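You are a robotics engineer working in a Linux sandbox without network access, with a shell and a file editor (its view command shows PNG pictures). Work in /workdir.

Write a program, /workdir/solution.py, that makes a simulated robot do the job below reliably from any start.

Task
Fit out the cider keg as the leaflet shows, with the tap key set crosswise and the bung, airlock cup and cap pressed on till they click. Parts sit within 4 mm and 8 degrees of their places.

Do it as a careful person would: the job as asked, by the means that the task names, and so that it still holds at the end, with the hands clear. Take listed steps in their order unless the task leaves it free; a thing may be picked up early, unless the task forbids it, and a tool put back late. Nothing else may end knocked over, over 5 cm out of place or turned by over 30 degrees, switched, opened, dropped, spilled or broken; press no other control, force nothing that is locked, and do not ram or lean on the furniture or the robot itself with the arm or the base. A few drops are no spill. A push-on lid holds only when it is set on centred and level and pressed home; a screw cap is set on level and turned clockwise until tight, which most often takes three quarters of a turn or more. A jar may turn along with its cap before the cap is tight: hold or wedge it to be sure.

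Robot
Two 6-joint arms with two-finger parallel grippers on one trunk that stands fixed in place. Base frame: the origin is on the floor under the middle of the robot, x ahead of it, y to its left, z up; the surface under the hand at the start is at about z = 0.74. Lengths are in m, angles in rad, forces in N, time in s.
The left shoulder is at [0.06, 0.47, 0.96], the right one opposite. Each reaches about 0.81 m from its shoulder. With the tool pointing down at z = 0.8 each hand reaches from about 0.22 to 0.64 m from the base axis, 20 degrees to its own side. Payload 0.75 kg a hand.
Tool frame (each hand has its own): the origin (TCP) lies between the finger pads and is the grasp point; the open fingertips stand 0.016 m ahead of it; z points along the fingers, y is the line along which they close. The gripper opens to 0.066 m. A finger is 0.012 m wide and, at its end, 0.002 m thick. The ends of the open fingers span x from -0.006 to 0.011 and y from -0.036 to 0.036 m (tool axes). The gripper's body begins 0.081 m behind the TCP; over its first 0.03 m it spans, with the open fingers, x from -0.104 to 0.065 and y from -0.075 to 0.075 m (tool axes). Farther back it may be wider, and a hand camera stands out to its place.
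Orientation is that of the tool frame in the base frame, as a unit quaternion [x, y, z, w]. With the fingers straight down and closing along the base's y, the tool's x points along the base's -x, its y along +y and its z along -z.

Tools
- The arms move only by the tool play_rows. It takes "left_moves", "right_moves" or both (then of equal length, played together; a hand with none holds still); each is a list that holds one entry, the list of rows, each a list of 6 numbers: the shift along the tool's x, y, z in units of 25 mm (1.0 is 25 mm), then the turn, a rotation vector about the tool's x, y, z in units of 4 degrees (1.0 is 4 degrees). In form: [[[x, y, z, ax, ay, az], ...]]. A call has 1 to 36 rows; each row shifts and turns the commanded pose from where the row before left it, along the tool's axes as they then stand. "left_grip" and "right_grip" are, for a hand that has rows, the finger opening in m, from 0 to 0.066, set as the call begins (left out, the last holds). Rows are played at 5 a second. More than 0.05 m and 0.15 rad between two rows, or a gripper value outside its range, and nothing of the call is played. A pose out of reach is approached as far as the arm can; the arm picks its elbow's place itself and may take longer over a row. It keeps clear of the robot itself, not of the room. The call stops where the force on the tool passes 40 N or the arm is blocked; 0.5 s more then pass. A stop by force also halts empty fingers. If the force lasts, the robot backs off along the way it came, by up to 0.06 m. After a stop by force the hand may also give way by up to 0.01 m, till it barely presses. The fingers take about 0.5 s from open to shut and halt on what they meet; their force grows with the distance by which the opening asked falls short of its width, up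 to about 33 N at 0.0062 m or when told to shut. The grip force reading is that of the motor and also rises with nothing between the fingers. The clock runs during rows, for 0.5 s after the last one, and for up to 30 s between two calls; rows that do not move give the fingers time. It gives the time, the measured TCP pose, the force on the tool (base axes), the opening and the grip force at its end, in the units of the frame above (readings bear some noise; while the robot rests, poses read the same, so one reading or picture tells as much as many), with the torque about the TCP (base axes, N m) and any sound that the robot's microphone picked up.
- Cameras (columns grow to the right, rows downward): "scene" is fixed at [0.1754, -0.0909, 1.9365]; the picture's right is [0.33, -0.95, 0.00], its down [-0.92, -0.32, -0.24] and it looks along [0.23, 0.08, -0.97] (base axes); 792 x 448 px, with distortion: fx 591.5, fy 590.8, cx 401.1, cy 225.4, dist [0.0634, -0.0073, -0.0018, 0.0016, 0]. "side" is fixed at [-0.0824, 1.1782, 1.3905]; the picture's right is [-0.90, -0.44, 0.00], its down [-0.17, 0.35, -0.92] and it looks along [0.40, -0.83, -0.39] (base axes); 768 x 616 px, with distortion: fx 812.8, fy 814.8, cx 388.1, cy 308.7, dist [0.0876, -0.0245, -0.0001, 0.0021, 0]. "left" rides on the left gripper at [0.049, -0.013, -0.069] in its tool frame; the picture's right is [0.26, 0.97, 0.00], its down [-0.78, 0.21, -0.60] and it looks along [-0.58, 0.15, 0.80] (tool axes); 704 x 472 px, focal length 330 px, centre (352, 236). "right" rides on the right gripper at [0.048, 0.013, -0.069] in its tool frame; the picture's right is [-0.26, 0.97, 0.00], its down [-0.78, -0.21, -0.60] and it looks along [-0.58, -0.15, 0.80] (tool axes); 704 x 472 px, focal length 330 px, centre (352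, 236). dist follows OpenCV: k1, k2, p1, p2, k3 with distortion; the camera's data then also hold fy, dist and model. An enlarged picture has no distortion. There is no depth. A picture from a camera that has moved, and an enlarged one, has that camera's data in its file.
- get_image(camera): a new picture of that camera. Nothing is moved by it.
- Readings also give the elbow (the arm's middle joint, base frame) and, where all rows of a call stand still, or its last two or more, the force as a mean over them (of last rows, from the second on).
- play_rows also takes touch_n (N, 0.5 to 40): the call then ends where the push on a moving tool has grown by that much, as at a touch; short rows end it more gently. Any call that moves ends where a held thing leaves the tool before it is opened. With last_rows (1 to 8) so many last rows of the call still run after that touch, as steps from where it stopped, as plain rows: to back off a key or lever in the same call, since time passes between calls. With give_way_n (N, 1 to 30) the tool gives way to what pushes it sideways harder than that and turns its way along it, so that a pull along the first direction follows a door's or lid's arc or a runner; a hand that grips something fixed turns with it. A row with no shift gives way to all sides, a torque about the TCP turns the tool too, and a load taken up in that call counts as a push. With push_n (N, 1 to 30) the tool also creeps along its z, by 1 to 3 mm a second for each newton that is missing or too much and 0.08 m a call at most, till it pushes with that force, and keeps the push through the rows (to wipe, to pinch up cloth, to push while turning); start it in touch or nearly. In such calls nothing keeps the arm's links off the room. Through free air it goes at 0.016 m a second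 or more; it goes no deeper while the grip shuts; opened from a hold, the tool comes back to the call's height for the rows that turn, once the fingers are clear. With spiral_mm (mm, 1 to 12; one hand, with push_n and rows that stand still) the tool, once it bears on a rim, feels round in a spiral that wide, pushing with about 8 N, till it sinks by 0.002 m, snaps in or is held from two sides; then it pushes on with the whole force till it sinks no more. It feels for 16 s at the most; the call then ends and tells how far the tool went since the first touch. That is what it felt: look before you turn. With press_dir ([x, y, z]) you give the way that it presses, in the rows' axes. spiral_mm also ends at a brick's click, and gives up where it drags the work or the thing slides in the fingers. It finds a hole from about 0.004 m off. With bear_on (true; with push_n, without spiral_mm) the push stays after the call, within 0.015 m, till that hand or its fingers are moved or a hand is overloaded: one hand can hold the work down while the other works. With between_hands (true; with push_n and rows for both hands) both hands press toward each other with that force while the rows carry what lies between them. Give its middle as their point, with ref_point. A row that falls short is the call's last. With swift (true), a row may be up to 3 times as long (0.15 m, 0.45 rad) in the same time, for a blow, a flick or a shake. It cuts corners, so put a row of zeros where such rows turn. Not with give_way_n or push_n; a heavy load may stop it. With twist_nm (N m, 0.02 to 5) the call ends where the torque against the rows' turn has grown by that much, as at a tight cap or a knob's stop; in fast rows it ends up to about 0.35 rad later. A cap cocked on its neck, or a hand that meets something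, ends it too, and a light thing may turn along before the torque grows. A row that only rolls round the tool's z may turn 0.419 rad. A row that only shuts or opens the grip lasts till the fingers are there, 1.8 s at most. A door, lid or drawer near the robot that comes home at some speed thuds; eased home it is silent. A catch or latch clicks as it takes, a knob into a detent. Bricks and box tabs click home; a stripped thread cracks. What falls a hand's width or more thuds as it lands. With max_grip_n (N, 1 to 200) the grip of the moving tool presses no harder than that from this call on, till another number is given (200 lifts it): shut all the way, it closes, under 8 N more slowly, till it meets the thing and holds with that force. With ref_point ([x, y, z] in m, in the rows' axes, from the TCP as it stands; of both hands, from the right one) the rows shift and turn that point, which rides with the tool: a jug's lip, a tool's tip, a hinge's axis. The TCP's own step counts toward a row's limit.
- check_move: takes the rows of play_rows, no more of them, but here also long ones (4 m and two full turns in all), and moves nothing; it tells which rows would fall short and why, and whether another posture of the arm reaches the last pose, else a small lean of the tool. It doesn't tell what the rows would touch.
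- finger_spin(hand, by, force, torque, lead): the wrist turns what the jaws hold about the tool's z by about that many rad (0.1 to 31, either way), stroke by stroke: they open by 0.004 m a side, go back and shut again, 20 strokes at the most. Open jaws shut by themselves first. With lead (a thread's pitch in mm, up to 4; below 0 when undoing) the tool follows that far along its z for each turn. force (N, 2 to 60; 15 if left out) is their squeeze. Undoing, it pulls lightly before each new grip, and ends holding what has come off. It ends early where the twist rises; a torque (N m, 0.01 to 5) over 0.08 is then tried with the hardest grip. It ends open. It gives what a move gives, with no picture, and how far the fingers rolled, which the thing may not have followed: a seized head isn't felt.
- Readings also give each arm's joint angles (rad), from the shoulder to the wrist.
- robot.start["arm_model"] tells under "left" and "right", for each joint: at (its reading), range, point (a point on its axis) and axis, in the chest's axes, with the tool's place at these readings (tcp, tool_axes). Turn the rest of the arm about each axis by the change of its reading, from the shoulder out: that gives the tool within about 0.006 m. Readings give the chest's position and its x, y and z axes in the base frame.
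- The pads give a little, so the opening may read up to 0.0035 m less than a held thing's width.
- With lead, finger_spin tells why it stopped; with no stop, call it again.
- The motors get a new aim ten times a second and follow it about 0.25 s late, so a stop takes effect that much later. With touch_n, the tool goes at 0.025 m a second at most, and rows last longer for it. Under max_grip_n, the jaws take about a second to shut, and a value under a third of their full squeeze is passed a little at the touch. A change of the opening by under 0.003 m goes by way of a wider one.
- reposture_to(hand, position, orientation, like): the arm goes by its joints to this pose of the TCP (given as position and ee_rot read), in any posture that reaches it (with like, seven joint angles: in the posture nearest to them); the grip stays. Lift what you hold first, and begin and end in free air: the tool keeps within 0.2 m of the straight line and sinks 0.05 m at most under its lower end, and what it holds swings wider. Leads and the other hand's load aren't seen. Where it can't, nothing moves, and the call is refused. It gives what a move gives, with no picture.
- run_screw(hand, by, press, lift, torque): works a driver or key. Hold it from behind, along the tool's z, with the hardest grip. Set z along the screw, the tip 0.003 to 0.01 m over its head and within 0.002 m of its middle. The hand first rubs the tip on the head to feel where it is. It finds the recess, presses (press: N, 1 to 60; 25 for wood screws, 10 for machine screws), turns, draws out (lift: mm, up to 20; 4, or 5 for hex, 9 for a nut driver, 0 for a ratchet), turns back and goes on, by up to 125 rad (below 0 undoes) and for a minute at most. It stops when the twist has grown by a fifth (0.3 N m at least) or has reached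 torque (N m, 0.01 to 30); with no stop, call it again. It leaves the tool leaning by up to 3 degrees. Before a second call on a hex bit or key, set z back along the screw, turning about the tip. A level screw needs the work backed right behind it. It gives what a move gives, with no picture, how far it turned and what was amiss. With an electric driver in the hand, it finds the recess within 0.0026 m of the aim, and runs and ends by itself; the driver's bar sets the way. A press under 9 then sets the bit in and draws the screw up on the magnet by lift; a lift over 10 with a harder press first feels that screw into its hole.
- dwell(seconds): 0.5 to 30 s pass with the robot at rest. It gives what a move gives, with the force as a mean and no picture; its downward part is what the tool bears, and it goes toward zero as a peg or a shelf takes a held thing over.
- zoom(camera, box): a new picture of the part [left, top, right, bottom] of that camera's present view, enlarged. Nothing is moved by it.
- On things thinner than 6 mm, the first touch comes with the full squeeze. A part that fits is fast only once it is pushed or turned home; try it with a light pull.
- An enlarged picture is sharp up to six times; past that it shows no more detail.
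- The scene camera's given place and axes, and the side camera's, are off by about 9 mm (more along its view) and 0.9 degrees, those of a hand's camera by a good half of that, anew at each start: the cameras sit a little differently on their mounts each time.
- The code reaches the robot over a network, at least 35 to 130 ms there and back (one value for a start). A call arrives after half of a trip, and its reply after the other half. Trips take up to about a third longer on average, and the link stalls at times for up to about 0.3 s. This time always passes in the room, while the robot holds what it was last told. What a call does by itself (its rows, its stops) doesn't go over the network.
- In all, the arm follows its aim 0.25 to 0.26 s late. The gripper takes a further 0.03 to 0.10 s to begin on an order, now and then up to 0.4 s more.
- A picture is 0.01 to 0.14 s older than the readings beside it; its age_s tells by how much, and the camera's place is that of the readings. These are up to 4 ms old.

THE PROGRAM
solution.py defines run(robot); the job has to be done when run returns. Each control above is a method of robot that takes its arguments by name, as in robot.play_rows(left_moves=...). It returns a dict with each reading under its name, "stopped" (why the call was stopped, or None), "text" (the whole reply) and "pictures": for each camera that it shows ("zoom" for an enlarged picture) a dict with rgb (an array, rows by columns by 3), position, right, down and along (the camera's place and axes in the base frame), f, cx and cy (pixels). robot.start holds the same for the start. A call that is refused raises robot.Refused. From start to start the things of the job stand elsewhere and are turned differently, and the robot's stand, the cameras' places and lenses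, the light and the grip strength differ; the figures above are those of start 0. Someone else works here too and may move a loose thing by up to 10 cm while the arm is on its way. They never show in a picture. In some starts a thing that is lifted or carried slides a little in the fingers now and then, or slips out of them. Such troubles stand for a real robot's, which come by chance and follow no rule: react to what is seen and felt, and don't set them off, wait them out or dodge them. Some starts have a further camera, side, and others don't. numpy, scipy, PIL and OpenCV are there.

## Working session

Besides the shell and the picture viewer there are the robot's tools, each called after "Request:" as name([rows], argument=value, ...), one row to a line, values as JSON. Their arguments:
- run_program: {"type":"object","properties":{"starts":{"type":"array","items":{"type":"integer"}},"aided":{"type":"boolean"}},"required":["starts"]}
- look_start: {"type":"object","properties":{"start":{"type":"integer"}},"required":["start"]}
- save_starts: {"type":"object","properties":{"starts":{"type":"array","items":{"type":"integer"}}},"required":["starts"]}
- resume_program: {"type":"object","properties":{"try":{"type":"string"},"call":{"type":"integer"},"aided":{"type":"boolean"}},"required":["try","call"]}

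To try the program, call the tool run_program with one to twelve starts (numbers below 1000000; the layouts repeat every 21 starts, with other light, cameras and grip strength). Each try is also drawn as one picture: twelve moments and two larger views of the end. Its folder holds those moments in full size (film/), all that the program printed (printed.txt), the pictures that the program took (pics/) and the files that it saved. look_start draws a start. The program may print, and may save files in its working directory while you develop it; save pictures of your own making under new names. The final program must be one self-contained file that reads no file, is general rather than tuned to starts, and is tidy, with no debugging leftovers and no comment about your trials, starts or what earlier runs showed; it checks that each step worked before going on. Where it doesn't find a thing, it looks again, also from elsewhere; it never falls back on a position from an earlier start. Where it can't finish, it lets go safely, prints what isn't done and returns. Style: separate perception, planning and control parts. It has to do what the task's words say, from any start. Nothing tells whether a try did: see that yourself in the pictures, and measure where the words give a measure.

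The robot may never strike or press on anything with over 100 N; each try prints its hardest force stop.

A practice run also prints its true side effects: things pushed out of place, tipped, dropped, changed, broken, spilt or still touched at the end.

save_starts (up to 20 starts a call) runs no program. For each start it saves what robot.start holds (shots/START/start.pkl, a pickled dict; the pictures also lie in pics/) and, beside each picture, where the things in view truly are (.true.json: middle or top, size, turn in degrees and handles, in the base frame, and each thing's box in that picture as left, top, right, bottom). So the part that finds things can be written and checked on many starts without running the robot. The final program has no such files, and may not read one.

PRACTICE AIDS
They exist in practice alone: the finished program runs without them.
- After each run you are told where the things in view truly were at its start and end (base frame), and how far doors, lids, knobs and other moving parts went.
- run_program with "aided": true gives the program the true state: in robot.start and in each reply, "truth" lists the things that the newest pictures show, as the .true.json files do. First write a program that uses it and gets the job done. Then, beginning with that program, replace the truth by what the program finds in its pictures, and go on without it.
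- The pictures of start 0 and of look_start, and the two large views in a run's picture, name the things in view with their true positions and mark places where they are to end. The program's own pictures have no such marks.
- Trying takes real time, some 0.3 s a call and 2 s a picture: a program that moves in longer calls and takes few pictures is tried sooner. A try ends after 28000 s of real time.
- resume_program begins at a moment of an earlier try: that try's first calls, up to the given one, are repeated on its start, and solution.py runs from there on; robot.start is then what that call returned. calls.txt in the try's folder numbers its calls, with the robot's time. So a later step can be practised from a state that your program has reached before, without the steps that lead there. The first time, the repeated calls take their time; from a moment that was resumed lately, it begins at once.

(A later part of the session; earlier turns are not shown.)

```bash
cd /workdir; ls -la . src dev; wc -l src/*.py; cat dev/build.sh
```

```text
.:
total 128
drwxr-xr-x  9 agent agent  4096 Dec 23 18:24 .
drwxr-xr-x 22 root  root   4096 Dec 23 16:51 ..
drwxr-xr-x  2 agent agent  4096 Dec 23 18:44 __pycache__
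drwxr-xr-x  2 agent agent  4096 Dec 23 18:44 dev
drwxr-xr-x  2 agent agent  4096 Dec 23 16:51 pics
drwxr-xr-x 45 agent agent  4096 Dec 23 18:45 runs
drwxr-xr-x 42 agent agent  4096 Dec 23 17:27 shots
-rw-r--r--  1 agent agent 88400 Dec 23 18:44 solution.py
drwxr-xr-x  2 agent agent  4096 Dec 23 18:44 src
drwxr-xr-x  3 agent agent  4096 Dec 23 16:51 start0

dev:
total 88
drwxr-xr-x 2 agent agent 4096 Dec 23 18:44 .
drwxr-xr-x 9 agent agent 4096 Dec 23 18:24 ..
-rw-r--r-- 1 agent agent 2582 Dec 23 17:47 ba.py
-rw-r--r-- 1 agent agent 3924 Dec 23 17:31 base.py
-rwxr-xr-x 1 agent agent  203 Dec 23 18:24 build.sh
-rw-r--r-- 1 agent agent 4471 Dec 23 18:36 dbg.py
-rw-r--r-- 1 agent agent  837 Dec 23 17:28 e1.py
-rw-r--r-- 1 agent agent 1686 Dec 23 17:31 e2.py
-rw-r--r-- 1 agent agent 2153 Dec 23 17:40 e3.py
-rw-r--r-- 1 agent agent 1261 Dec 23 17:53 e4.py
-rw-r--r-- 1 agent agent  895 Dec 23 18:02 e5.py
-rw-r--r-- 1 agent agent  372 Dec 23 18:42 ed.py
-rw-r--r-- 1 agent agent 2086 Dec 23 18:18 fake.py
-rw-r--r-- 1 agent agent 1100 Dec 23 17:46 kegmodel.py
-rw-r--r-- 1 agent agent 1243 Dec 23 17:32 rect.py
-rw-r--r-- 1 agent agent  853 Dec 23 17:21 sheet.py
-rw-r--r-- 1 agent agent 1803 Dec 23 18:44 sim.py
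-rw-r--r-- 1 agent agent 5379 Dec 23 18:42 trace.py
-rw-r--r-- 1 agent agent 1250 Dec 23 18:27 x1.py
-rw-r--r-- 1 agent agent  860 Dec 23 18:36 x2.py

src:
total 108
drwxr-xr-x 2 agent agent  4096 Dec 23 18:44 .
drwxr-xr-x 9 agent agent  4096 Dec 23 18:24 ..
-rw-r--r-- 1 agent agent  9531 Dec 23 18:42 a_math.py
-rw-r--r-- 1 agent agent  9127 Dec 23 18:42 b_shapes.py
-rw-r--r-- 1 agent agent 12106 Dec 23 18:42 c_vision.py
-rw-r--r-- 1 agent agent  4643 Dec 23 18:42 d_belief.py
-rw-r--r-- 1 agent agent 14853 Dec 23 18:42 e_sight.py
-rw-r--r-- 1 agent agent 17646 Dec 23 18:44 f_plan.py
-rw-r--r-- 1 agent agent  5889 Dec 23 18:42 g_control.py
-rw-r--r-- 1 agent agent  9226 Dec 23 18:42 h_job.py
  228 src/a_math.py
  169 src/b_shapes.py
  237 src/c_vision.py
  100 src/d_belief.py
  275 src/e_sight.py
  326 src/f_plan.py
  120 src/g_control.py
  217 src/h_job.py
 1672 total
#!/bin/bash
# build.sh [final]
cd /workdir
if [ "$1" = final ]; then cat src/*.py > solution.py; else cat src/*.py dev/trace.py $@ > solution.py; fi
python -m py_compile solution.py && wc -l solution.py
```

```bash
cd /workdir; cat src/a_math.py src/b_shapes.py
```

```text
"""Fits out a cider keg with two arms: tap key, thermometer, bung, airlock cup, bell and cap.

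The file has five parts: geometry, perception, planning, control and the job itself.
Lengths are in metres, except in the shape tables, which are in millimetres.
"""
import copy
import functools
import itertools

import cv2
import numpy as np
from scipy.spatial import ConvexHull
from scipy.spatial.transform import Rotation

MM = 1e-3
DEG = np.pi / 180
UP = np.array([0.0, 0.0, 1.0])
TABLE_Z = 0.74
SIDES = {"left": 1.0, "right": -1.0}


# ======================================================================================
# Geometry: poses, solids and the shapes of the things
# ======================================================================================

def unit(v):
    return v / np.maximum(np.linalg.norm(v, axis=-1, keepdims=True), 1e-12)


def rot(vector):
    return cv2.Rodrigues(np.array(vector, float))[0]


def rotvec(matrix):
    return Rotation.from_matrix(matrix).as_rotvec()


def rot_about(axis, angle):
    """Rotation matrices about the x (0), y (1) or z (2) axis, for one angle or many."""
    angle = np.asarray(angle, float)
    i, j = (axis + 1) % 3, (axis + 2) % 3
    out = np.zeros(angle.shape + (3, 3))
    out[..., axis, axis] = 1
    out[..., i, i] = out[..., j, j] = np.cos(angle)
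    out[..., j, i], out[..., i, j] = np.sin(angle), -np.sin(angle)
    return out


def rot_between(a, b):
    """The shortest rotation that takes direction a to direction b."""
    axis = np.cross(unit(a), unit(b))
    return rot(unit(axis) * np.arctan2(np.linalg.norm(axis), unit(a) @ unit(b)))


def pose(position=(0, 0, 0), rotation=np.eye(3)):
    position, rotation = np.asarray(position, float), np.asarray(rotation, float)
    out = np.zeros(np.broadcast_shapes(position.shape[:-1], rotation.shape[:-2]) + (4, 4))
    out[..., :3, :3], out[..., :3, 3], out[..., 3, 3] = rotation, position, 1
    return out


def inverse(frame):
    back = np.swapaxes(frame[..., :3, :3], -1, -2)
    return pose(-(back @ frame[..., :3, 3:])[..., 0], back)


def apply(frame, points):
    """Points (n, 3) carried by one frame, or by many (..., 4, 4)."""
    points = np.asarray(points, float)
    if frame.ndim == 2:
        return points @ frame[:3, :3].T + frame[:3, 3]
    return points @ np.swapaxes(frame[..., :3, :3], -1, -2) + frame[..., None, :3, 3]


def shifted(frame, by):
    return pose(frame[..., :3, 3] + by, frame[..., :3, :3])


def nudged(frame, step):
    """The frame shifted by step[:3] and turned about its own origin by step[3:]."""
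    return pose(frame[:3, 3] + step[:3], rot(step[3:]) @ frame[:3, :3])


def step_between(start, end):
    return np.r_[end[:3, 3] - start[:3, 3], rotvec(end[:3, :3] @ start[:3, :3].T)]


def lever(arm):
    """Turns a step taken at one point into the same rigid step at that point + arm."""
    out = np.eye(6)
    out[:3, 3:] = np.cross(np.eye(3), arm).T
    return out


def spread(shift, turn):
    """Covariance of a step with these standard deviations (numbers or triples)."""
    return np.diag(np.r_[np.broadcast_to(shift, 3), np.broadcast_to(turn, 3)] ** 2)


def angle_between(a, b):
    return np.arccos(np.clip(np.sum(unit(a) * unit(b), -1), -1, 1))


def along_line(a, b, step):
    """Points between a and b, about step apart, and the line's direction at each."""
    count = max(1, int(np.linalg.norm(b - a) / step))
    share = (np.arange(count)[:, None] + 0.5) / count
    return a + share * (b - a), np.tile(unit(b - a), (count, 1))


class Lathe:
    """A solid of revolution about the z axis of its frame.

    profile: its section as (radius, height) corners, from the bottom round the outside.
    rims: the circles that show as edges in a picture.
    """
    CELL, PAD = 0.25 * MM, 24 * MM

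    def __init__(self, profile, rims=(), frame=np.eye(4)):
        self.profile = np.array(profile, float) * MM
        self.rims = np.array(rims, float).reshape(-1, 2) * MM
        self.frame, self.into = frame, inverse(frame)
        self.low = np.array([0, self.profile[:, 1].min() - self.PAD])
        self.high = self.profile.max(0) + self.PAD
        radius, height = self.profile[:, 0].max(), self.profile[:, 1]
        self.corners = apply(frame, list(itertools.product(
            (-radius, radius), (-radius, radius), (height.min(), height.max()))))

    def table(self):
        """The signed distance from the profile on a grid of radii and heights."""
        grid = np.stack(np.meshgrid(*(np.arange(a, b + 2 * self.CELL, self.CELL)
                                      for a, b in zip(self.low, self.high)), indexing="ij"), -1)
        nearest, inside = np.full(grid.shape[:2], np.inf), np.zeros(grid.shape[:2], bool)
        for a, b in zip(self.profile, np.roll(self.profile, -1, 0)):
            if a[0] == b[0] == 0:
                continue
            share = np.clip((grid - a) @ (b - a) / ((b - a) @ (b - a)), 0, 1)
            nearest = np.minimum(nearest, np.linalg.norm(grid - a - share[..., None] * (b - a), axis=-1))
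            if a[1] != b[1]:
                crossing = a[0] + (grid[..., 1] - a[1]) * (b[0] - a[0]) / (b[1] - a[1])
                inside ^= ((a[1] > grid[..., 1]) != (b[1] > grid[..., 1])) & (grid[..., 0] < crossing)
        return np.where(inside, -nearest, nearest)

    def distance(self, points):
        local = apply(self.into, points)
        radius, height = np.hypot(local[..., 0], local[..., 1]), local[..., 2]
        r, z = np.minimum(radius, self.high[0]), np.clip(height, self.low[1], self.high[1])
        i, j = (r / self.CELL + 0.5).astype(int), ((z - self.low[1]) / self.CELL + 0.5).astype(int)
        return self.table[i, j] + 0.8 * np.hypot(radius - r, height - z)

    def edges(self, eye, step):
        """Points and tangents of the rims and of the outline as seen from the eye."""
        eye = apply(self.into, eye)
        found = []
        for radius, height in self.rims:
            turn = np.linspace(0, 2 * np.pi, max(8, int(2 * np.pi * radius / step)), endpoint=False)
            cos, sin = np.cos(turn), np.sin(turn)
            found.append((np.c_[radius * cos, radius * sin, height + 0 * cos], np.c_[-sin, cos, 0 * cos]))
        for (r0, z0), (r1, z1) in zip(self.profile, self.profile[1:]):
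            if z1 - z0 < 2.5 * MM:
                continue
            cos = (r0 + (r1 - r0) * (eye[2] - z0) / (z1 - z0)) / max(np.hypot(*eye[:2]), 1e-9)
            for sign in (1, -1) if abs(cos) < 0.95 else ():
                turn = np.arctan2(eye[1], eye[0]) + sign * np.arccos(cos)
                out = np.array([np.cos(turn), np.sin(turn), 0])
                found.append(along_line(r0 * out + z0 * UP, r1 * out + z1 * UP, step))
        return [(apply(self.frame, p), t @ self.frame[:3, :3].T) for p, t in found]


class Hull:
    """A convex solid round its corners, with its edges rounded off if rounding is given.

    lines: the pairs of corners that show as edges in a picture.
    """

    def __init__(self, corners, lines=(), rounding=0):
        self.points, self.lines, self.rounding = np.array(corners, float) * MM, lines, rounding * MM
        self.planes = np.unique(ConvexHull(self.points).equations.round(7), axis=0)
        self.corners = self.points + self.rounding * np.sign(self.points - self.points.mean(0))

    def distance(self, points):
        heights = points @ self.planes[:, :3].T + self.planes[:, 3]
        if not self.rounding:
            return heights.max(-1)
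        return np.linalg.norm(np.maximum(heights, 0), axis=-1) + np.minimum(heights.max(-1), 0) - self.rounding

    def edges(self, eye, step):
        found = []
        for a, b in (self.points[list(line)] for line in self.lines):
            points, tangents = along_line(a, b, step)
            if not self.rounding:
                found.append((points, tangents))
                continue
            for side in unit(np.cross(b - a, eye - a)) * [[self.rounding], [-self.rounding]]:
                shown = self.distance(points + side) > -0.02 * MM
                found.append((points[shown] + side, tangents[shown]))
        return found


def box(xs, ys, zs, drawn=False, rounding=0):
    corners = list(itertools.product(*((a + rounding, b - rounding) for a, b in (xs, ys, zs))))
    lines = [(i, i | bit) for i in range(8) for bit in (1, 2, 4) if not i & bit]
    return Hull(corners, lines if drawn else (), rounding)


class Shape:
    """A rigid thing made of solids. A clear one hides nothing."""

    def __init__(self, *solids, clear=False):
        self.solids, self.clear = solids, clear
        corners = np.vstack([solid.corners for solid in solids])
        self.low, self.high = corners.min(0), corners.max(0)
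        self.middle, self.radius = (self.low + self.high) / 2, np.linalg.norm(self.high - self.low) / 2

    def distance(self, points, within=np.inf):
        """Signed distance of the points from the surface, cut off at within."""
        out = np.full(points.shape[:-1], float(within))
        for solid in self.solids:
            low, high = solid.corners.min(0) - within, solid.corners.max(0) + within
            near = ((points > low) & (points < high)).all(-1)
            if near.any():
                out[near] = np.minimum(out[near], solid.distance(points[near]))
        return out

    def edges(self, eye, step):
        found = [pair for solid in self.solids for pair in solid.edges(eye, step)]
        return np.vstack([p for p, _ in found]), np.vstack([t for _, t in found])


def barrel_radius(x):
    return 75.8 - 13.8 * (x / 100) ** 2


def socket(radius, bore, bottom, top, x):
    """An upright tube with a chamfered mouth, x along the keg."""
    profile = [(0, bottom), (radius, bottom), (radius, top), (bore + 1.5, top), (bore, top - 1.5),
               (bore, bottom + 2), (0, bottom + 2)]
    return Lathe(profile, [(radius, bottom), (radius, top), (bore, top - 1.5)], pose([x * MM, 0, 0]))


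def lengthwise(height):
    return pose(height * MM * UP, rot_about(1, np.pi / 2))


def hole_rim(radius, height, x=0):
    return Lathe([(0, height - 1), (radius, height - 1), (radius, height), (0, height)], [(radius, height)],
                 pose([x * MM, 0, 0]))


# The keg's origin is on the table under the bunghole, with x toward the tap. A part's origin
# is at its lower end as fitted, with z upward.
SHAPES = {
    "keg": Shape(
        Lathe([(0, -94), (57, -94), (57, -100), *((barrel_radius(x), x) for x in range(-100, 101, 20)),
               (57, 100), (57, 94), (0, 94)],
              [(barrel_radius(x) + 0.6, end * x) for x in (27.8, 40, 83.6, 97.8) for end in (1, -1)],
              lengthwise(95.8)),
        Lathe([(0, 160), (21.9, 160), (21.9, 179.1), (13.2, 179.1), (13.2, 165), (0, 165)],
              [(21.9, 179.1), (13.2, 179.1)]),
        socket(8.8, 3.35, 160, 183, -51.8),
        socket(12, 7.3, 50.2, 77, 141.7),
        Lathe([(0, 29), (5.5, 29), (7, 51), (0, 51)], frame=pose([141.7 * MM, 0, 0])),
        Lathe([(0, 94), (8.2, 94), (8.2, 132), (0, 132)], frame=lengthwise(62.9)),
        box((-74, -56), (-78, 78), (0, 40)), box((56, 74), (-78, 78), (0, 40))),
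    "tall block": Shape(box((-65, 65), (-40, 40), (0, 72), drawn=True)),
    "low block": Shape(box((-35, 35), (-35, 35), (0, 28), drawn=True), hole_rim(5.3, 28)),
    "key": Shape(
        Lathe([(0, 0), (5.5, 0), (7, 2), (7, 24), (10.5, 24), (10.5, 28), (4.5, 34), (0, 34)],
              [(5.5, 0), (7, 2), (10.5, 24), (10.5, 28)]),
        box((-22, 22), (-6, 6), (34, 46), drawn=True, rounding=2)),
    "thermometer": Shape(Lathe([(0, 0), (1.2, 0), (3, 6), (3, 60), (20, 64), (20, 76), (0, 76)],
                               [(1.2, 0), (20, 64), (20, 76)])),
    "bung": Shape(Lathe([(5.2, 0), (11.2, 0), (13, 5), (13, 17), (18, 17), (18, 29.2), (17.2, 30), (6.7, 30),
                         (5.2, 28.5)], [(11.2, 0), (18, 17), (18, 29.2), (5.2, 28.5)])),
    "cup": Shape(Lathe([(0, 0), (3.4, 0), (4.9, 3), (4.9, 23), (18, 26), (18, 72), (15.5, 72), (15.5, 29), (4.9, 29),
                        (4.9, 75), (3.1, 79), (0, 79)], [(3.4, 0), (18, 26), (18, 72), (15.5, 72), (3.1, 79)]),
                 clear=True),
    "bell": Shape(Lathe([(0, 0), (11, 0), (11, 43), (9, 45), (0, 45)], [(11, 0), (9, 0), (11, 43), (9, 45)])),
    "cap": Shape(Lathe([(0, 0), (21, 0), (21, 25), (19, 27), (0, 27)], [(21, 0), (18.3, 0), (21, 25), (19, 27)])),
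    "leaflet": Shape(Hull([(x, y, z) for y, z in ((0, 0), (135, 265), (193, 0)) for x in (-210, 210)],
                          [(0, 1), (0, 2), (1, 3), (2, 3)])),
}


@functools.lru_cache(64)
def finger_ends(opening):
    """The tapered ends of both fingers in the tool frame, for an opening in mm."""
    corners = [(8.2, -0.1, 16.3), (-1.4, -0.1, 16.3), (17.1, 4.1, -26.7), (-16.7, 4.1, -26.7),
               (8.2, 2.7, 16.3), (-1.4, 2.7, 16.3), (17.1, 20.8, -26.7), (-16.7, 20.8, -26.7)]
    return Shape(*(Hull([(x, end * (opening / 2 + y), z) for x, y, z in corners], [(0, 1), (1, 3), (4, 6)])
                   for end in (1, -1)))


@functools.lru_cache(64)
def hand_shape(opening):
    """The whole hand in the tool frame, as a thing to see past and to keep clear of."""
    root = [(18, -26), (22, -38), (30, -44), (34, -52), (31, -60), (24, -81), (-24, -81), (-28, -55), (-17, -26)]
    roots = [Hull([(x, end * (opening / 2 + y), z) for x, z in root for y in (3, 22 if z > -30 else 31)])
             for end in (1, -1)]
    return Shape(*finger_ends(opening).solids, *roots, box((-35, 35), (-75, 75), (-105, -81)),
                 box((-35, 35), (-35, 35), (-220, -105)), box((-112, -35), (-24, 24), (-140, -92)),
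                 box((30, 65), (-25, 25), (-100, -72)))


def beads(start, end):
    """Balls (x, y, z, radius) that fill the tapered rod between two balls given in mm."""
    start, end = np.array(start, float), np.array(end, float)
    length, share, out = np.linalg.norm(end[:3] - start[:3]), 0.0, []
    while share < 1:
        out.append(start + share * (end - start))
        share += max(out[-1][3], 2.5) / max(length, 1e-6)
    return np.array(out + [end]) * MM


@functools.lru_cache(64)
def hand_balls(opening):
    """The hand as balls in the tool frame, for sweeping it through the room."""
    finger = np.vstack([beads((0, 1.4, 15, 1.4), (-8.5, 12.5, -27, 8.5)),
                        beads((6.8, 1.4, 15, 1.4), (9, 12.5, -27, 8.5)),
                        beads((-10, 14, -38, 11), (-14, 17, -62, 16)),
                        beads((12, 14, -38, 11), (19, 17, -55, 16))]) + [0, opening * MM / 2, 0, 0]
    return np.vstack([finger, finger * [1, -1, 1, 1],
                      beads((18, -60, -95, 19), (18, 60, -95, 19)), beads((-18, -60, -95, 19), (-18, 60, -95, 19)),
                      beads((0, 0, -120, 38), (0, 0, -200, 40)), beads((-45, 0, -110, 18), (-88, 0, -116, 31)),
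                      beads((52, -10, -75, 18), (52, 10, -75, 18))])


# ======================================================================================
# Geometry: the arms
# ======================================================================================

UPPER_ARM, FOREARM, HAND = 0.30594, 0.3, 0.1997
ELBOW_BEND = np.arctan2(0.06, 0.3)
MOVING_JOINTS = [0, 1, 3, 4, 5, 6]
LINK = Shape(box((-42, 42), (-42, 42), (-30, 330), rounding=25))
FINGERS_DOWN = np.diag([-1.0, 1.0, -1.0])


def leaning(heading, lean):
    """The tool's axes with the fingers leaning from straight down toward a heading."""
    return rot_about(2, heading) @ rot_about(1, -np.asarray(lean)) @ FINGERS_DOWN


class Kinematics:
    """One arm's geometry. Joint angles come in sets of six, one set or many."""

    def __init__(self, side, start):
        model = start["arm_model"][side]
        self.shoulder = np.array(start["chest position"]) + model["point"][1]
        self.limits = np.array(model["range"])[MOVING_JOINTS]
        self.mirror = -SIDES[side]

    def chain(self, joints):
        """The elbow, the wrist, the tool's pose and the six joint axes."""
        q = np.moveaxis(np.asarray(joints, float), -1, 0)
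        waist = rot_about(2, self.mirror * q[0])
        elbow = self.shoulder + (waist @ rot_about(1, q[1] + ELBOW_BEND))[..., 2] * UPPER_ARM
        forearm = waist @ rot_about(1, q[1] + q[2]) @ rot_about(2, self.mirror * q[3])
        wrist = elbow + forearm[..., 2] * FOREARM
        tool = forearm @ rot_about(1, q[4]) @ rot_about(2, self.mirror * q[5])
        axes = [self.mirror * waist[..., 2], waist[..., 1], waist[..., 1],
                self.mirror * forearm[..., 2], forearm[..., 1], self.mirror * tool[..., 2]]
        return elbow, wrist, pose(wrist + tool[..., 2] * HAND, tool), axes

    def tool(self, joints):
        return self.chain(joints)[2]

    def body(self, joints, opening):
        """The hand, the forearm and the upper arm as (shape, pose)."""
        elbow, wrist, tool, _ = self.chain(joints)
        return [(hand_shape(round(opening / MM)), tool), (LINK, pose(elbow, rot_between(UP, wrist - elbow))),
                (LINK, pose(self.shoulder, rot_between(UP, elbow - self.shoulder)))]

    def jacobian(self, joints):
        elbow, wrist, tool, axes = self.chain(joints)
        pivots = np.array([self.shoulder, self.shoulder, elbow, wrist, wrist, wrist])
        return np.c_[np.cross(axes, tool[:3, 3] - pivots), axes].T

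    def joints(self, tool):
        """The joint angles for a tool pose; not a number where it is out of reach."""
        wrist = tool[..., :3, 3] - tool[..., :3, 2] * HAND - self.shoulder
        heading, span = np.arctan2(wrist[..., 1], wrist[..., 0]), np.linalg.norm(wrist, axis=-1)
        with np.errstate(invalid="ignore"):
            lift = np.arccos(wrist[..., 2] / span) - np.arccos(
                (UPPER_ARM ** 2 + span ** 2 - FOREARM ** 2) / (2 * UPPER_ARM * span))
            bend = np.arccos((span ** 2 - UPPER_ARM ** 2 - FOREARM ** 2) / (2 * UPPER_ARM * FOREARM))
        rest = np.swapaxes(rot_about(2, heading) @ rot_about(1, lift + bend), -1, -2) @ tool[..., :3, :3]
        return np.stack([self.mirror * heading, lift - ELBOW_BEND, bend + ELBOW_BEND,
                         self.mirror * np.arctan2(rest[..., 1, 2], rest[..., 0, 2]),
                         np.arccos(np.clip(rest[..., 2, 2], -1, 1)),
                         self.mirror * np.arctan2(rest[..., 2, 1], -rest[..., 2, 0])], -1)

    def ease(self, joints):
        """How far the posture is from a limit, a straight elbow or a straight wrist (rad)."""
        low = np.maximum(self.limits[:, 0], [-9, -9, ELBOW_BEND + 0.1, -9, 0.2, -9])
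        return np.nan_to_num(np.minimum(joints - low, self.limits[:, 1] - joints).min(-1), nan=-1.0)
```

```bash
cd /workdir; cat src/c_vision.py src/d_belief.py
```

```text
# ======================================================================================
# Perception: pictures, edge matching and pose fitting
# ======================================================================================

class View:
    """A picture without lens distortion and the pose of the camera that took it."""

    def __init__(self, rgb, frame, focal, centre):
        self.rgb, self.frame, self.focal = np.asarray(rgb, np.float32), frame, focal
        self.centre, self.size = np.array(centre, float), np.array(rgb.shape[1::-1])

    @classmethod
    def of(cls, picture):
        axes = np.array([picture["right"], picture["down"], picture["along"]]).T
        frame = pose(picture["position"], Rotation.from_matrix(axes).as_matrix())
        return cls(picture["rgb"], frame, picture["f"], (picture["cx"] - 0.5, picture["cy"] - 0.5))

    @property
    def eye(self):
        return self.frame[:3, 3]

    def at(self, frame):
        return View(self.rgb, frame, self.focal, self.centre)

    def project(self, points):
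        local = (points - self.eye) @ self.frame[:3, :3]
        return local[..., :2] / np.maximum(local[..., 2:], 1e-6) * self.focal + self.centre

    def rays(self, pixels):
        flat = (np.asarray(pixels, float) - self.centre) / self.focal
        return np.concatenate([flat, np.ones_like(flat[..., :1])], -1) @ self.frame[:3, :3].T

    def on_level(self, pixels, height):
        rays = self.rays(pixels)
        return self.eye + rays * (height - self.eye[2]) / np.minimum(rays[..., 2:], -1e-6)

    def contains(self, pixels, border=0):
        return ((pixels >= border) & (pixels <= self.size - 1 - border)).all(-1)

    def pixel_size(self, point):
        return max((point - self.eye) @ self.frame[:3, 2], 0.02) / self.focal

    def sample(self, pixels):
        return sample(self.rgb, pixels)

    def aimed(self, point, half_width, cell):
        """The picture as a camera turned to the point would have taken it, a pixel to a cell."""
        half = int(half_width / cell)
        turn = rot_between(self.frame[:3, 2], point - self.eye) @ self.frame[:3, :3]
        out = View(np.zeros((2 * half + 1, 2 * half + 1, 3)), pose(self.eye, turn),
                   np.linalg.norm(point - self.eye) / cell, (half, half))
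        pixels = self.project(self.eye + out.rays(np.indices(out.size).T))
        shrink = cell / self.pixel_size(point)
        source = cv2.GaussianBlur(self.rgb, (0, 0), 0.4 * shrink) if shrink > 1.3 else self.rgb
        out.rgb = sample(source, pixels)
        return out, self.contains(pixels, 2)


def sample(image, pixels):
    pixels = np.clip(pixels, -9, 3e4).astype(np.float32)
    return cv2.remap(image, pixels[..., 0], pixels[..., 1], cv2.INTER_LINEAR, borderMode=cv2.BORDER_REPLICATE)


RAY_STEPS = np.r_[0.8, 1.6, 2.6, np.arange(4, 30, 2.0), np.geomspace(30, 300, 24)] * MM


def hidden(points, eye, covers):
    """Which of the points lie behind one of the covers, each a (shape, pose, margin)."""
    out = np.zeros(len(points), bool)
    for shape, frame, margin in covers:
        starts, end = apply(inverse(frame), points), apply(inverse(frame), eye)
        ways, lengths = unit(end - starts), np.linalg.norm(end - starts, axis=1)
        for solid in () if shape.clear else shape.solids:
            with np.errstate(divide="ignore", invalid="ignore"):
                sides = (np.array([solid.corners.min(0) - margin, solid.corners.max(0) + margin])[:, None] - starts) / ways
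            enter = np.maximum(sides.min(0).max(1), RAY_STEPS[0])
            leave = np.minimum(sides.max(0).min(1), lengths - 3 * MM)
            rays = (enter < leave) & ~out
            if rays.any():
                trail = starts[rays] + np.linspace(enter[rays], leave[rays], 24)[..., None] * ways[rays]
                out[rays] = (solid.distance(trail) < margin).any(0)
    return out


def visible_edges(view, shape, frame, covers, step):
    """The shape's edges that the view shows: points and tangents in the shape's own frame.

    The points are a step apart at the shape's middle, and closer where it is nearer the camera.
    """
    eye = apply(inverse(frame), view.eye)
    points, tangents = shape.edges(eye, step / 3)
    ways = unit(eye - points)
    shares = np.linalg.norm(eye - shape.middle) / np.linalg.norm(eye - points, axis=1) / 3
    keep = np.diff(np.floor(np.cumsum(shares)), prepend=0) > 0
    keep &= view.contains(view.project(apply(frame, points)), 3)
    keep &= np.linalg.norm(np.cross(ways, tangents), axis=1) > 0.25
    keep[keep] = ~hidden(apply(frame, points[keep]), view.eye, covers)
    if not shape.clear:
        trail = points[keep] + RAY_STEPS[:, None, None] * ways[keep]
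        keep[keep] = (shape.distance(trail, MM) > -0.25 * MM).all(0)
    return points[keep], tangents[keep]


def edge_normals(view, frame, points, tangents):
    pixels = view.project(apply(frame, points))
    along = unit(view.project(apply(frame, points + 1e-4 * tangents)) - pixels)
    return pixels, along[:, ::-1] * [1, -1]


def find_edges(view, pixels, normals, reach, keep=4):
    """The clearest colour steps across each edge point: their offsets and strengths (0 to 1)."""
    offsets = np.arange(-np.ceil(reach) - 3, np.ceil(reach) + 3.1, 0.5)
    across = pixels[:, None] + offsets[:, None] * normals[:, None]
    along = normals[:, None, ::-1] * [1, -1]
    colour = sum(view.sample(across + slide * along) for slide in (-1.5, -0.5, 0.5, 1.5)) / 4
    colour = cv2.GaussianBlur(colour, (9, 1), 1.4)
    slope = np.linalg.norm(np.gradient(colour, 0.5, axis=1), axis=-1)
    slope[~view.contains(across, 1)] = 0
    before, here, after = slope[:, :-2], slope[:, 1:-1], slope[:, 2:]
    contrast = here / (colour.mean(-1)[:, 1:-1] + 40) * ((here > before) & (here >= after) & (before * after > 0))
    exact = offsets[1:-1] + 0.25 * (after - before) / np.maximum(2 * here - before - after, 1e-6)
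    strength = contrast ** 2 / (contrast ** 2 + 0.035 ** 2)
    best = np.argsort(-contrast * np.exp(-0.5 * (offsets[1:-1] / reach) ** 2), axis=1)[:, :keep]
    strength = np.take_along_axis(strength, best, 1)
    return np.where(strength > 0, np.take_along_axis(exact, best, 1), 0), strength


class EdgeMatch:
    """A shape's edge points in one view, with the colour steps that lie near them."""

    def __init__(self, view, shape, frame, covers, reach, count):
        self.view = view
        self.pixel = view.pixel_size(apply(frame, shape.middle))
        step = max(min(shape.radius, 0.5 * view.size[1] * self.pixel) * 12 / count, 2.5 * self.pixel)
        self.points, tangents = visible_edges(view, shape, frame, covers, step)
        if len(self.points):
            self.pixels, self.normals = edge_normals(view, frame, self.points, tangents)
            self.offsets, self.strength = find_edges(view, self.pixels, self.normals,
                                                     np.clip(reach / self.pixel, 3, 40))

    def residuals(self, frame, blur):
        """How far each point is from its edge (pixels), how sure that is, and the Jacobian."""
        view, placed = self.view, apply(frame, self.points)
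        moved = np.sum((view.project(placed) - self.pixels) * self.normals, 1)
        gaps = self.offsets - moved[:, None]
        weights = self.strength * np.exp(-0.5 * (gaps / blur) ** 2)
        total = weights.sum(1)
        local = (placed - view.eye) @ view.frame[:3, :3]
        slope = np.c_[self.normals, -np.sum(self.normals * local[:, :2], 1) / local[:, 2]]
        slope = (slope * view.focal / local[:, 2:]) @ view.frame[:3, :3].T
        jacobian = np.c_[slope, np.cross(placed - frame[:3, 3], slope)]
        return (weights * gaps).sum(1) / (total + 1e-9), total / (total + 0.15), jacobian

    def support(self, frame, tolerance):
        moved = np.sum((self.view.project(apply(frame, self.points)) - self.pixels) * self.normals, 1)
        return (self.strength * np.exp(-0.5 * ((self.offsets - moved[:, None]) / tolerance) ** 2)).max(1)


class Fit:
    """A fitted pose, its covariance, and the share of the expected edges that were found."""

    def __init__(self, frame, covariance, score, count):
        self.frame, self.covariance, self.score, self.count = frame, covariance, score, count


def fit_pose(views, shape, start, prior, covariance, covers=(), reach=3 * MM, rounds=3, count=160):
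    """Moves the shape from start till its edges lie on those of the views."""
    frame, stiffness = start, np.linalg.inv(covariance)
    for turn in range(rounds):
        width = reach * 0.45 ** turn
        matches = [EdgeMatch(view, shape, frame, covers, 1.5 * width, count) for view in views]
        matches = [match for match in matches if len(match.points) > 3]
        if not matches:
            return Fit(start, covariance, 0.0, 0)
        for share in (0.6, 0.5, 0.4, 0.3, 0.25, 0.2, 0.2):
            normal, pull = stiffness.copy(), stiffness @ step_between(frame, prior)
            for match in matches:
                blur = max(share * width / match.pixel, 0.7)
                gaps, weights, jacobian = match.residuals(frame, blur)
                weighted = jacobian.T * weights / (blur ** 2 + 0.5) / max(1.0, len(gaps) / 40)
                normal += weighted @ jacobian
                pull += weighted @ gaps
            frame = nudged(frame, np.linalg.solve(normal, pull))
    support = np.concatenate([match.support(frame, max(1.0, 0.3 * MM / match.pixel)) for match in matches])
    return Fit(frame, np.linalg.inv(normal), support.mean(), len(support))


def edge_maps(rgb, directions=8):
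    """For each direction, how clearly the picture has an edge with that normal (0 to 1)."""
    smooth = cv2.GaussianBlur(rgb, (0, 0), 0.8)
    scale = 1 / (8 * (smooth.mean(-1) + 40))
    dx, dy = cv2.Sobel(smooth, cv2.CV_32F, 1, 0), cv2.Sobel(smooth, cv2.CV_32F, 0, 1)
    xx, xy, yy = ((a * b).sum(-1) * scale ** 2 for a, b in ((dx, dx), (dx, dy), (dy, dy)))
    energy = xx + yy + 1e-9
    maps = []
    for turn in np.arange(directions) * np.pi / directions:
        cos, sin = float(np.cos(turn)), float(np.sin(turn))
        aligned = (xx * cos * cos + 2 * xy * cos * sin + yy * sin * sin) / energy
        maps.append(energy / (energy + 0.04 ** 2) * (aligned ** 4 - 0.27))
    return maps


def slide_template(maps, pixels, kinds, reach):
    """The mean of maps[kind] under the pixels, for every shift of up to reach pixels."""
    total, size = np.zeros((2 * reach + 1,) * 2, np.float32), 2 * reach + 1
    count = 0
    for (x, y), kind in zip(np.round(pixels).astype(int) - reach, kinds):
        if min(x, y) >= 0 and max(x, y) + size <= len(maps[kind]):
            total += maps[kind][y:y + size, x:x + size]
            count += 1
    return total / max(count, 1)


def scan(view, shape, frames, reach, cell, covers=(), keep=3):
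    """Slides the shape, in each of the poses, across the view by up to reach.

    Returns the best places as (score, pose); each pose is swung about the camera.
    """
    middle = apply(frames[0], shape.middle)
    distance = np.linalg.norm(middle - view.eye)
    aimed, valid = view.aimed(middle, reach + min(1.25 * shape.radius, 0.9 * distance) + 2 * cell, cell)
    maps, steps = [m * valid for m in edge_maps(aimed.rgb)], int(reach / cell)
    found = []
    for frame in frames:
        points, tangents = visible_edges(view, shape, frame, covers, max(2 * cell, shape.radius / 16))
        if len(points) < 8:
            continue
        pixels, normals = edge_normals(aimed, frame, points, tangents)
        kinds = np.round(np.arctan2(normals[:, 1], normals[:, 0]) * len(maps) / np.pi).astype(int) % len(maps)
        score = slide_template(maps, pixels, kinds, steps)
        peaks = np.argwhere(score >= cv2.dilate(score, np.ones((7, 7))))
        for y, x in peaks[np.argsort(-score[tuple(peaks.T)])[:keep]]:
            swing = rot_between(middle - view.eye, aimed.rays(aimed.centre + (x - steps, y - steps)))
            found.append((score[y, x], pose(view.eye, swing) @ shifted(frame, -view.eye)))
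    return sorted(found, key=lambda item: -item[0])[:keep]


# ======================================================================================
# Perception: what is known of the arms, the cameras and the things
# ======================================================================================

JOINT_ERRORS = np.diag((np.array([1.2, 0.5, 0.6, 3.0, 2.0, 3.0]) * DEG) ** 2)
HAND_CAMERA_ERROR = spread(4 * MM, 0.45 * DEG)
SCENE_CAMERA_ERROR = spread(12 * MM, 0.8 * DEG)


class Belief:
    """A Kalman filter over the joint offsets, the camera mounts and the poses of things.

    Each pose is kept in the frame of its parent: the room (None), a hand or another thing.
    A hand's entry is its arm's six joint offsets.
    """

    def __init__(self, arms):
        self.arms, self.joints, self.opening = arms, {}, {}
        self.value, self.parent, self.slot, self.covariance = {}, {}, {}, np.zeros((0, 0))
        for side in arms:
            self.put(side, np.zeros(6), JOINT_ERRORS)

    def put(self, name, value, covariance, parent=None):
        """Enters a thing anew, forgetting what was known of it."""
        if name not in self.slot:
            self.slot[name] = slice(len(self.covariance), len(self.covariance) + 6)
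            self.covariance = np.pad(self.covariance, (0, 6))
        slot = self.slot[name]
        self.covariance[slot], self.covariance[:, slot] = 0, 0
        self.covariance[slot, slot] = covariance
        self.value[name], self.parent[name] = value, parent

    def drop(self, name):
        self.value.pop(name, None)

    def __contains__(self, name):
        return name in self.value and (self.parent[name] is None or self.parent[name] in self)

    def __getitem__(self, name):
        return self.locate(name)[0]

    def locate(self, name):
        """The pose in the room, and how it moves with the filter's state."""
        slope = np.zeros((6, len(self.covariance)))
        if name is None:
            return np.eye(4), slope
        if name in self.arms:
            joints = self.joints[name] + self.value[name]
            slope[:, self.slot[name]] = self.arms[name].jacobian(joints)
            return self.arms[name].tool(joints), slope
        base, slope = self.locate(self.parent[name])
        frame = base @ self.value[name]
        slope = lever(frame[:3, 3] - base[:3, 3]) @ slope
        slope[:, self.slot[name]] = np.kron(np.eye(2), base[:3, :3])
        return frame, slope

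    def things(self, *but):
        """Every known thing as (shape, pose)."""
        return [(shape, self[name]) for name, shape in SHAPES.items() if name in self and name not in but]

    def body(self, side):
        return self.arms[side].body(self.joints[side] + self.value[side], self.opening[side])

    def relative(self, name, other):
        """The thing's pose in the room, and how it moves with the state as seen from the other."""
        (frame, slope), (base, base_slope) = self.locate(name), self.locate(other)
        return frame, slope - lever(frame[:3, 3] - base[:3, 3]) @ base_slope

    def doubt(self, name, other):
        slope = self.relative(name, other)[1]
        return slope @ self.covariance @ slope.T

    def hand_over(self, name, parent):
        """Lets the thing ride on another parent from now on."""
        (frame, slope), base = self.relative(name, parent), self[parent]
        change = np.eye(len(self.covariance))
        change[self.slot[name]] = np.kron(np.eye(2), base[:3, :3].T) @ slope
        self.covariance = change @ self.covariance @ change.T
        self.value[name], self.parent[name] = inverse(base) @ frame, parent

    def loosen(self, name, covariance, pivot=None):
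        """Allows for the thing having moved, round a pivot; both are given in its parent's frame."""
        if pivot is not None:
            shift = lever(self.value[name][:3, 3] - pivot)
            covariance = shift @ covariance @ shift.T
        self.covariance[self.slot[name], self.slot[name]] += covariance

    def learn(self, name, other, fit, prior):
        """Takes in a fit of the thing as seen from the other, made under that prior covariance."""
        frame, slope = self.relative(name, other)
        gain = self.covariance @ slope.T @ np.linalg.inv(prior)
        step = step_between(frame, fit.frame)
        change = gain @ step
        curvature = spread(0.03 * np.linalg.norm(step[:3]), 0.03 * np.linalg.norm(step[3:]))
        self.covariance = self.covariance - gain @ (prior - fit.covariance - curvature) @ gain.T
        for key, value in self.value.items():
            part = change[self.slot[key]]
            self.value[key] = value + part if key in self.arms else nudged(value, part)
```

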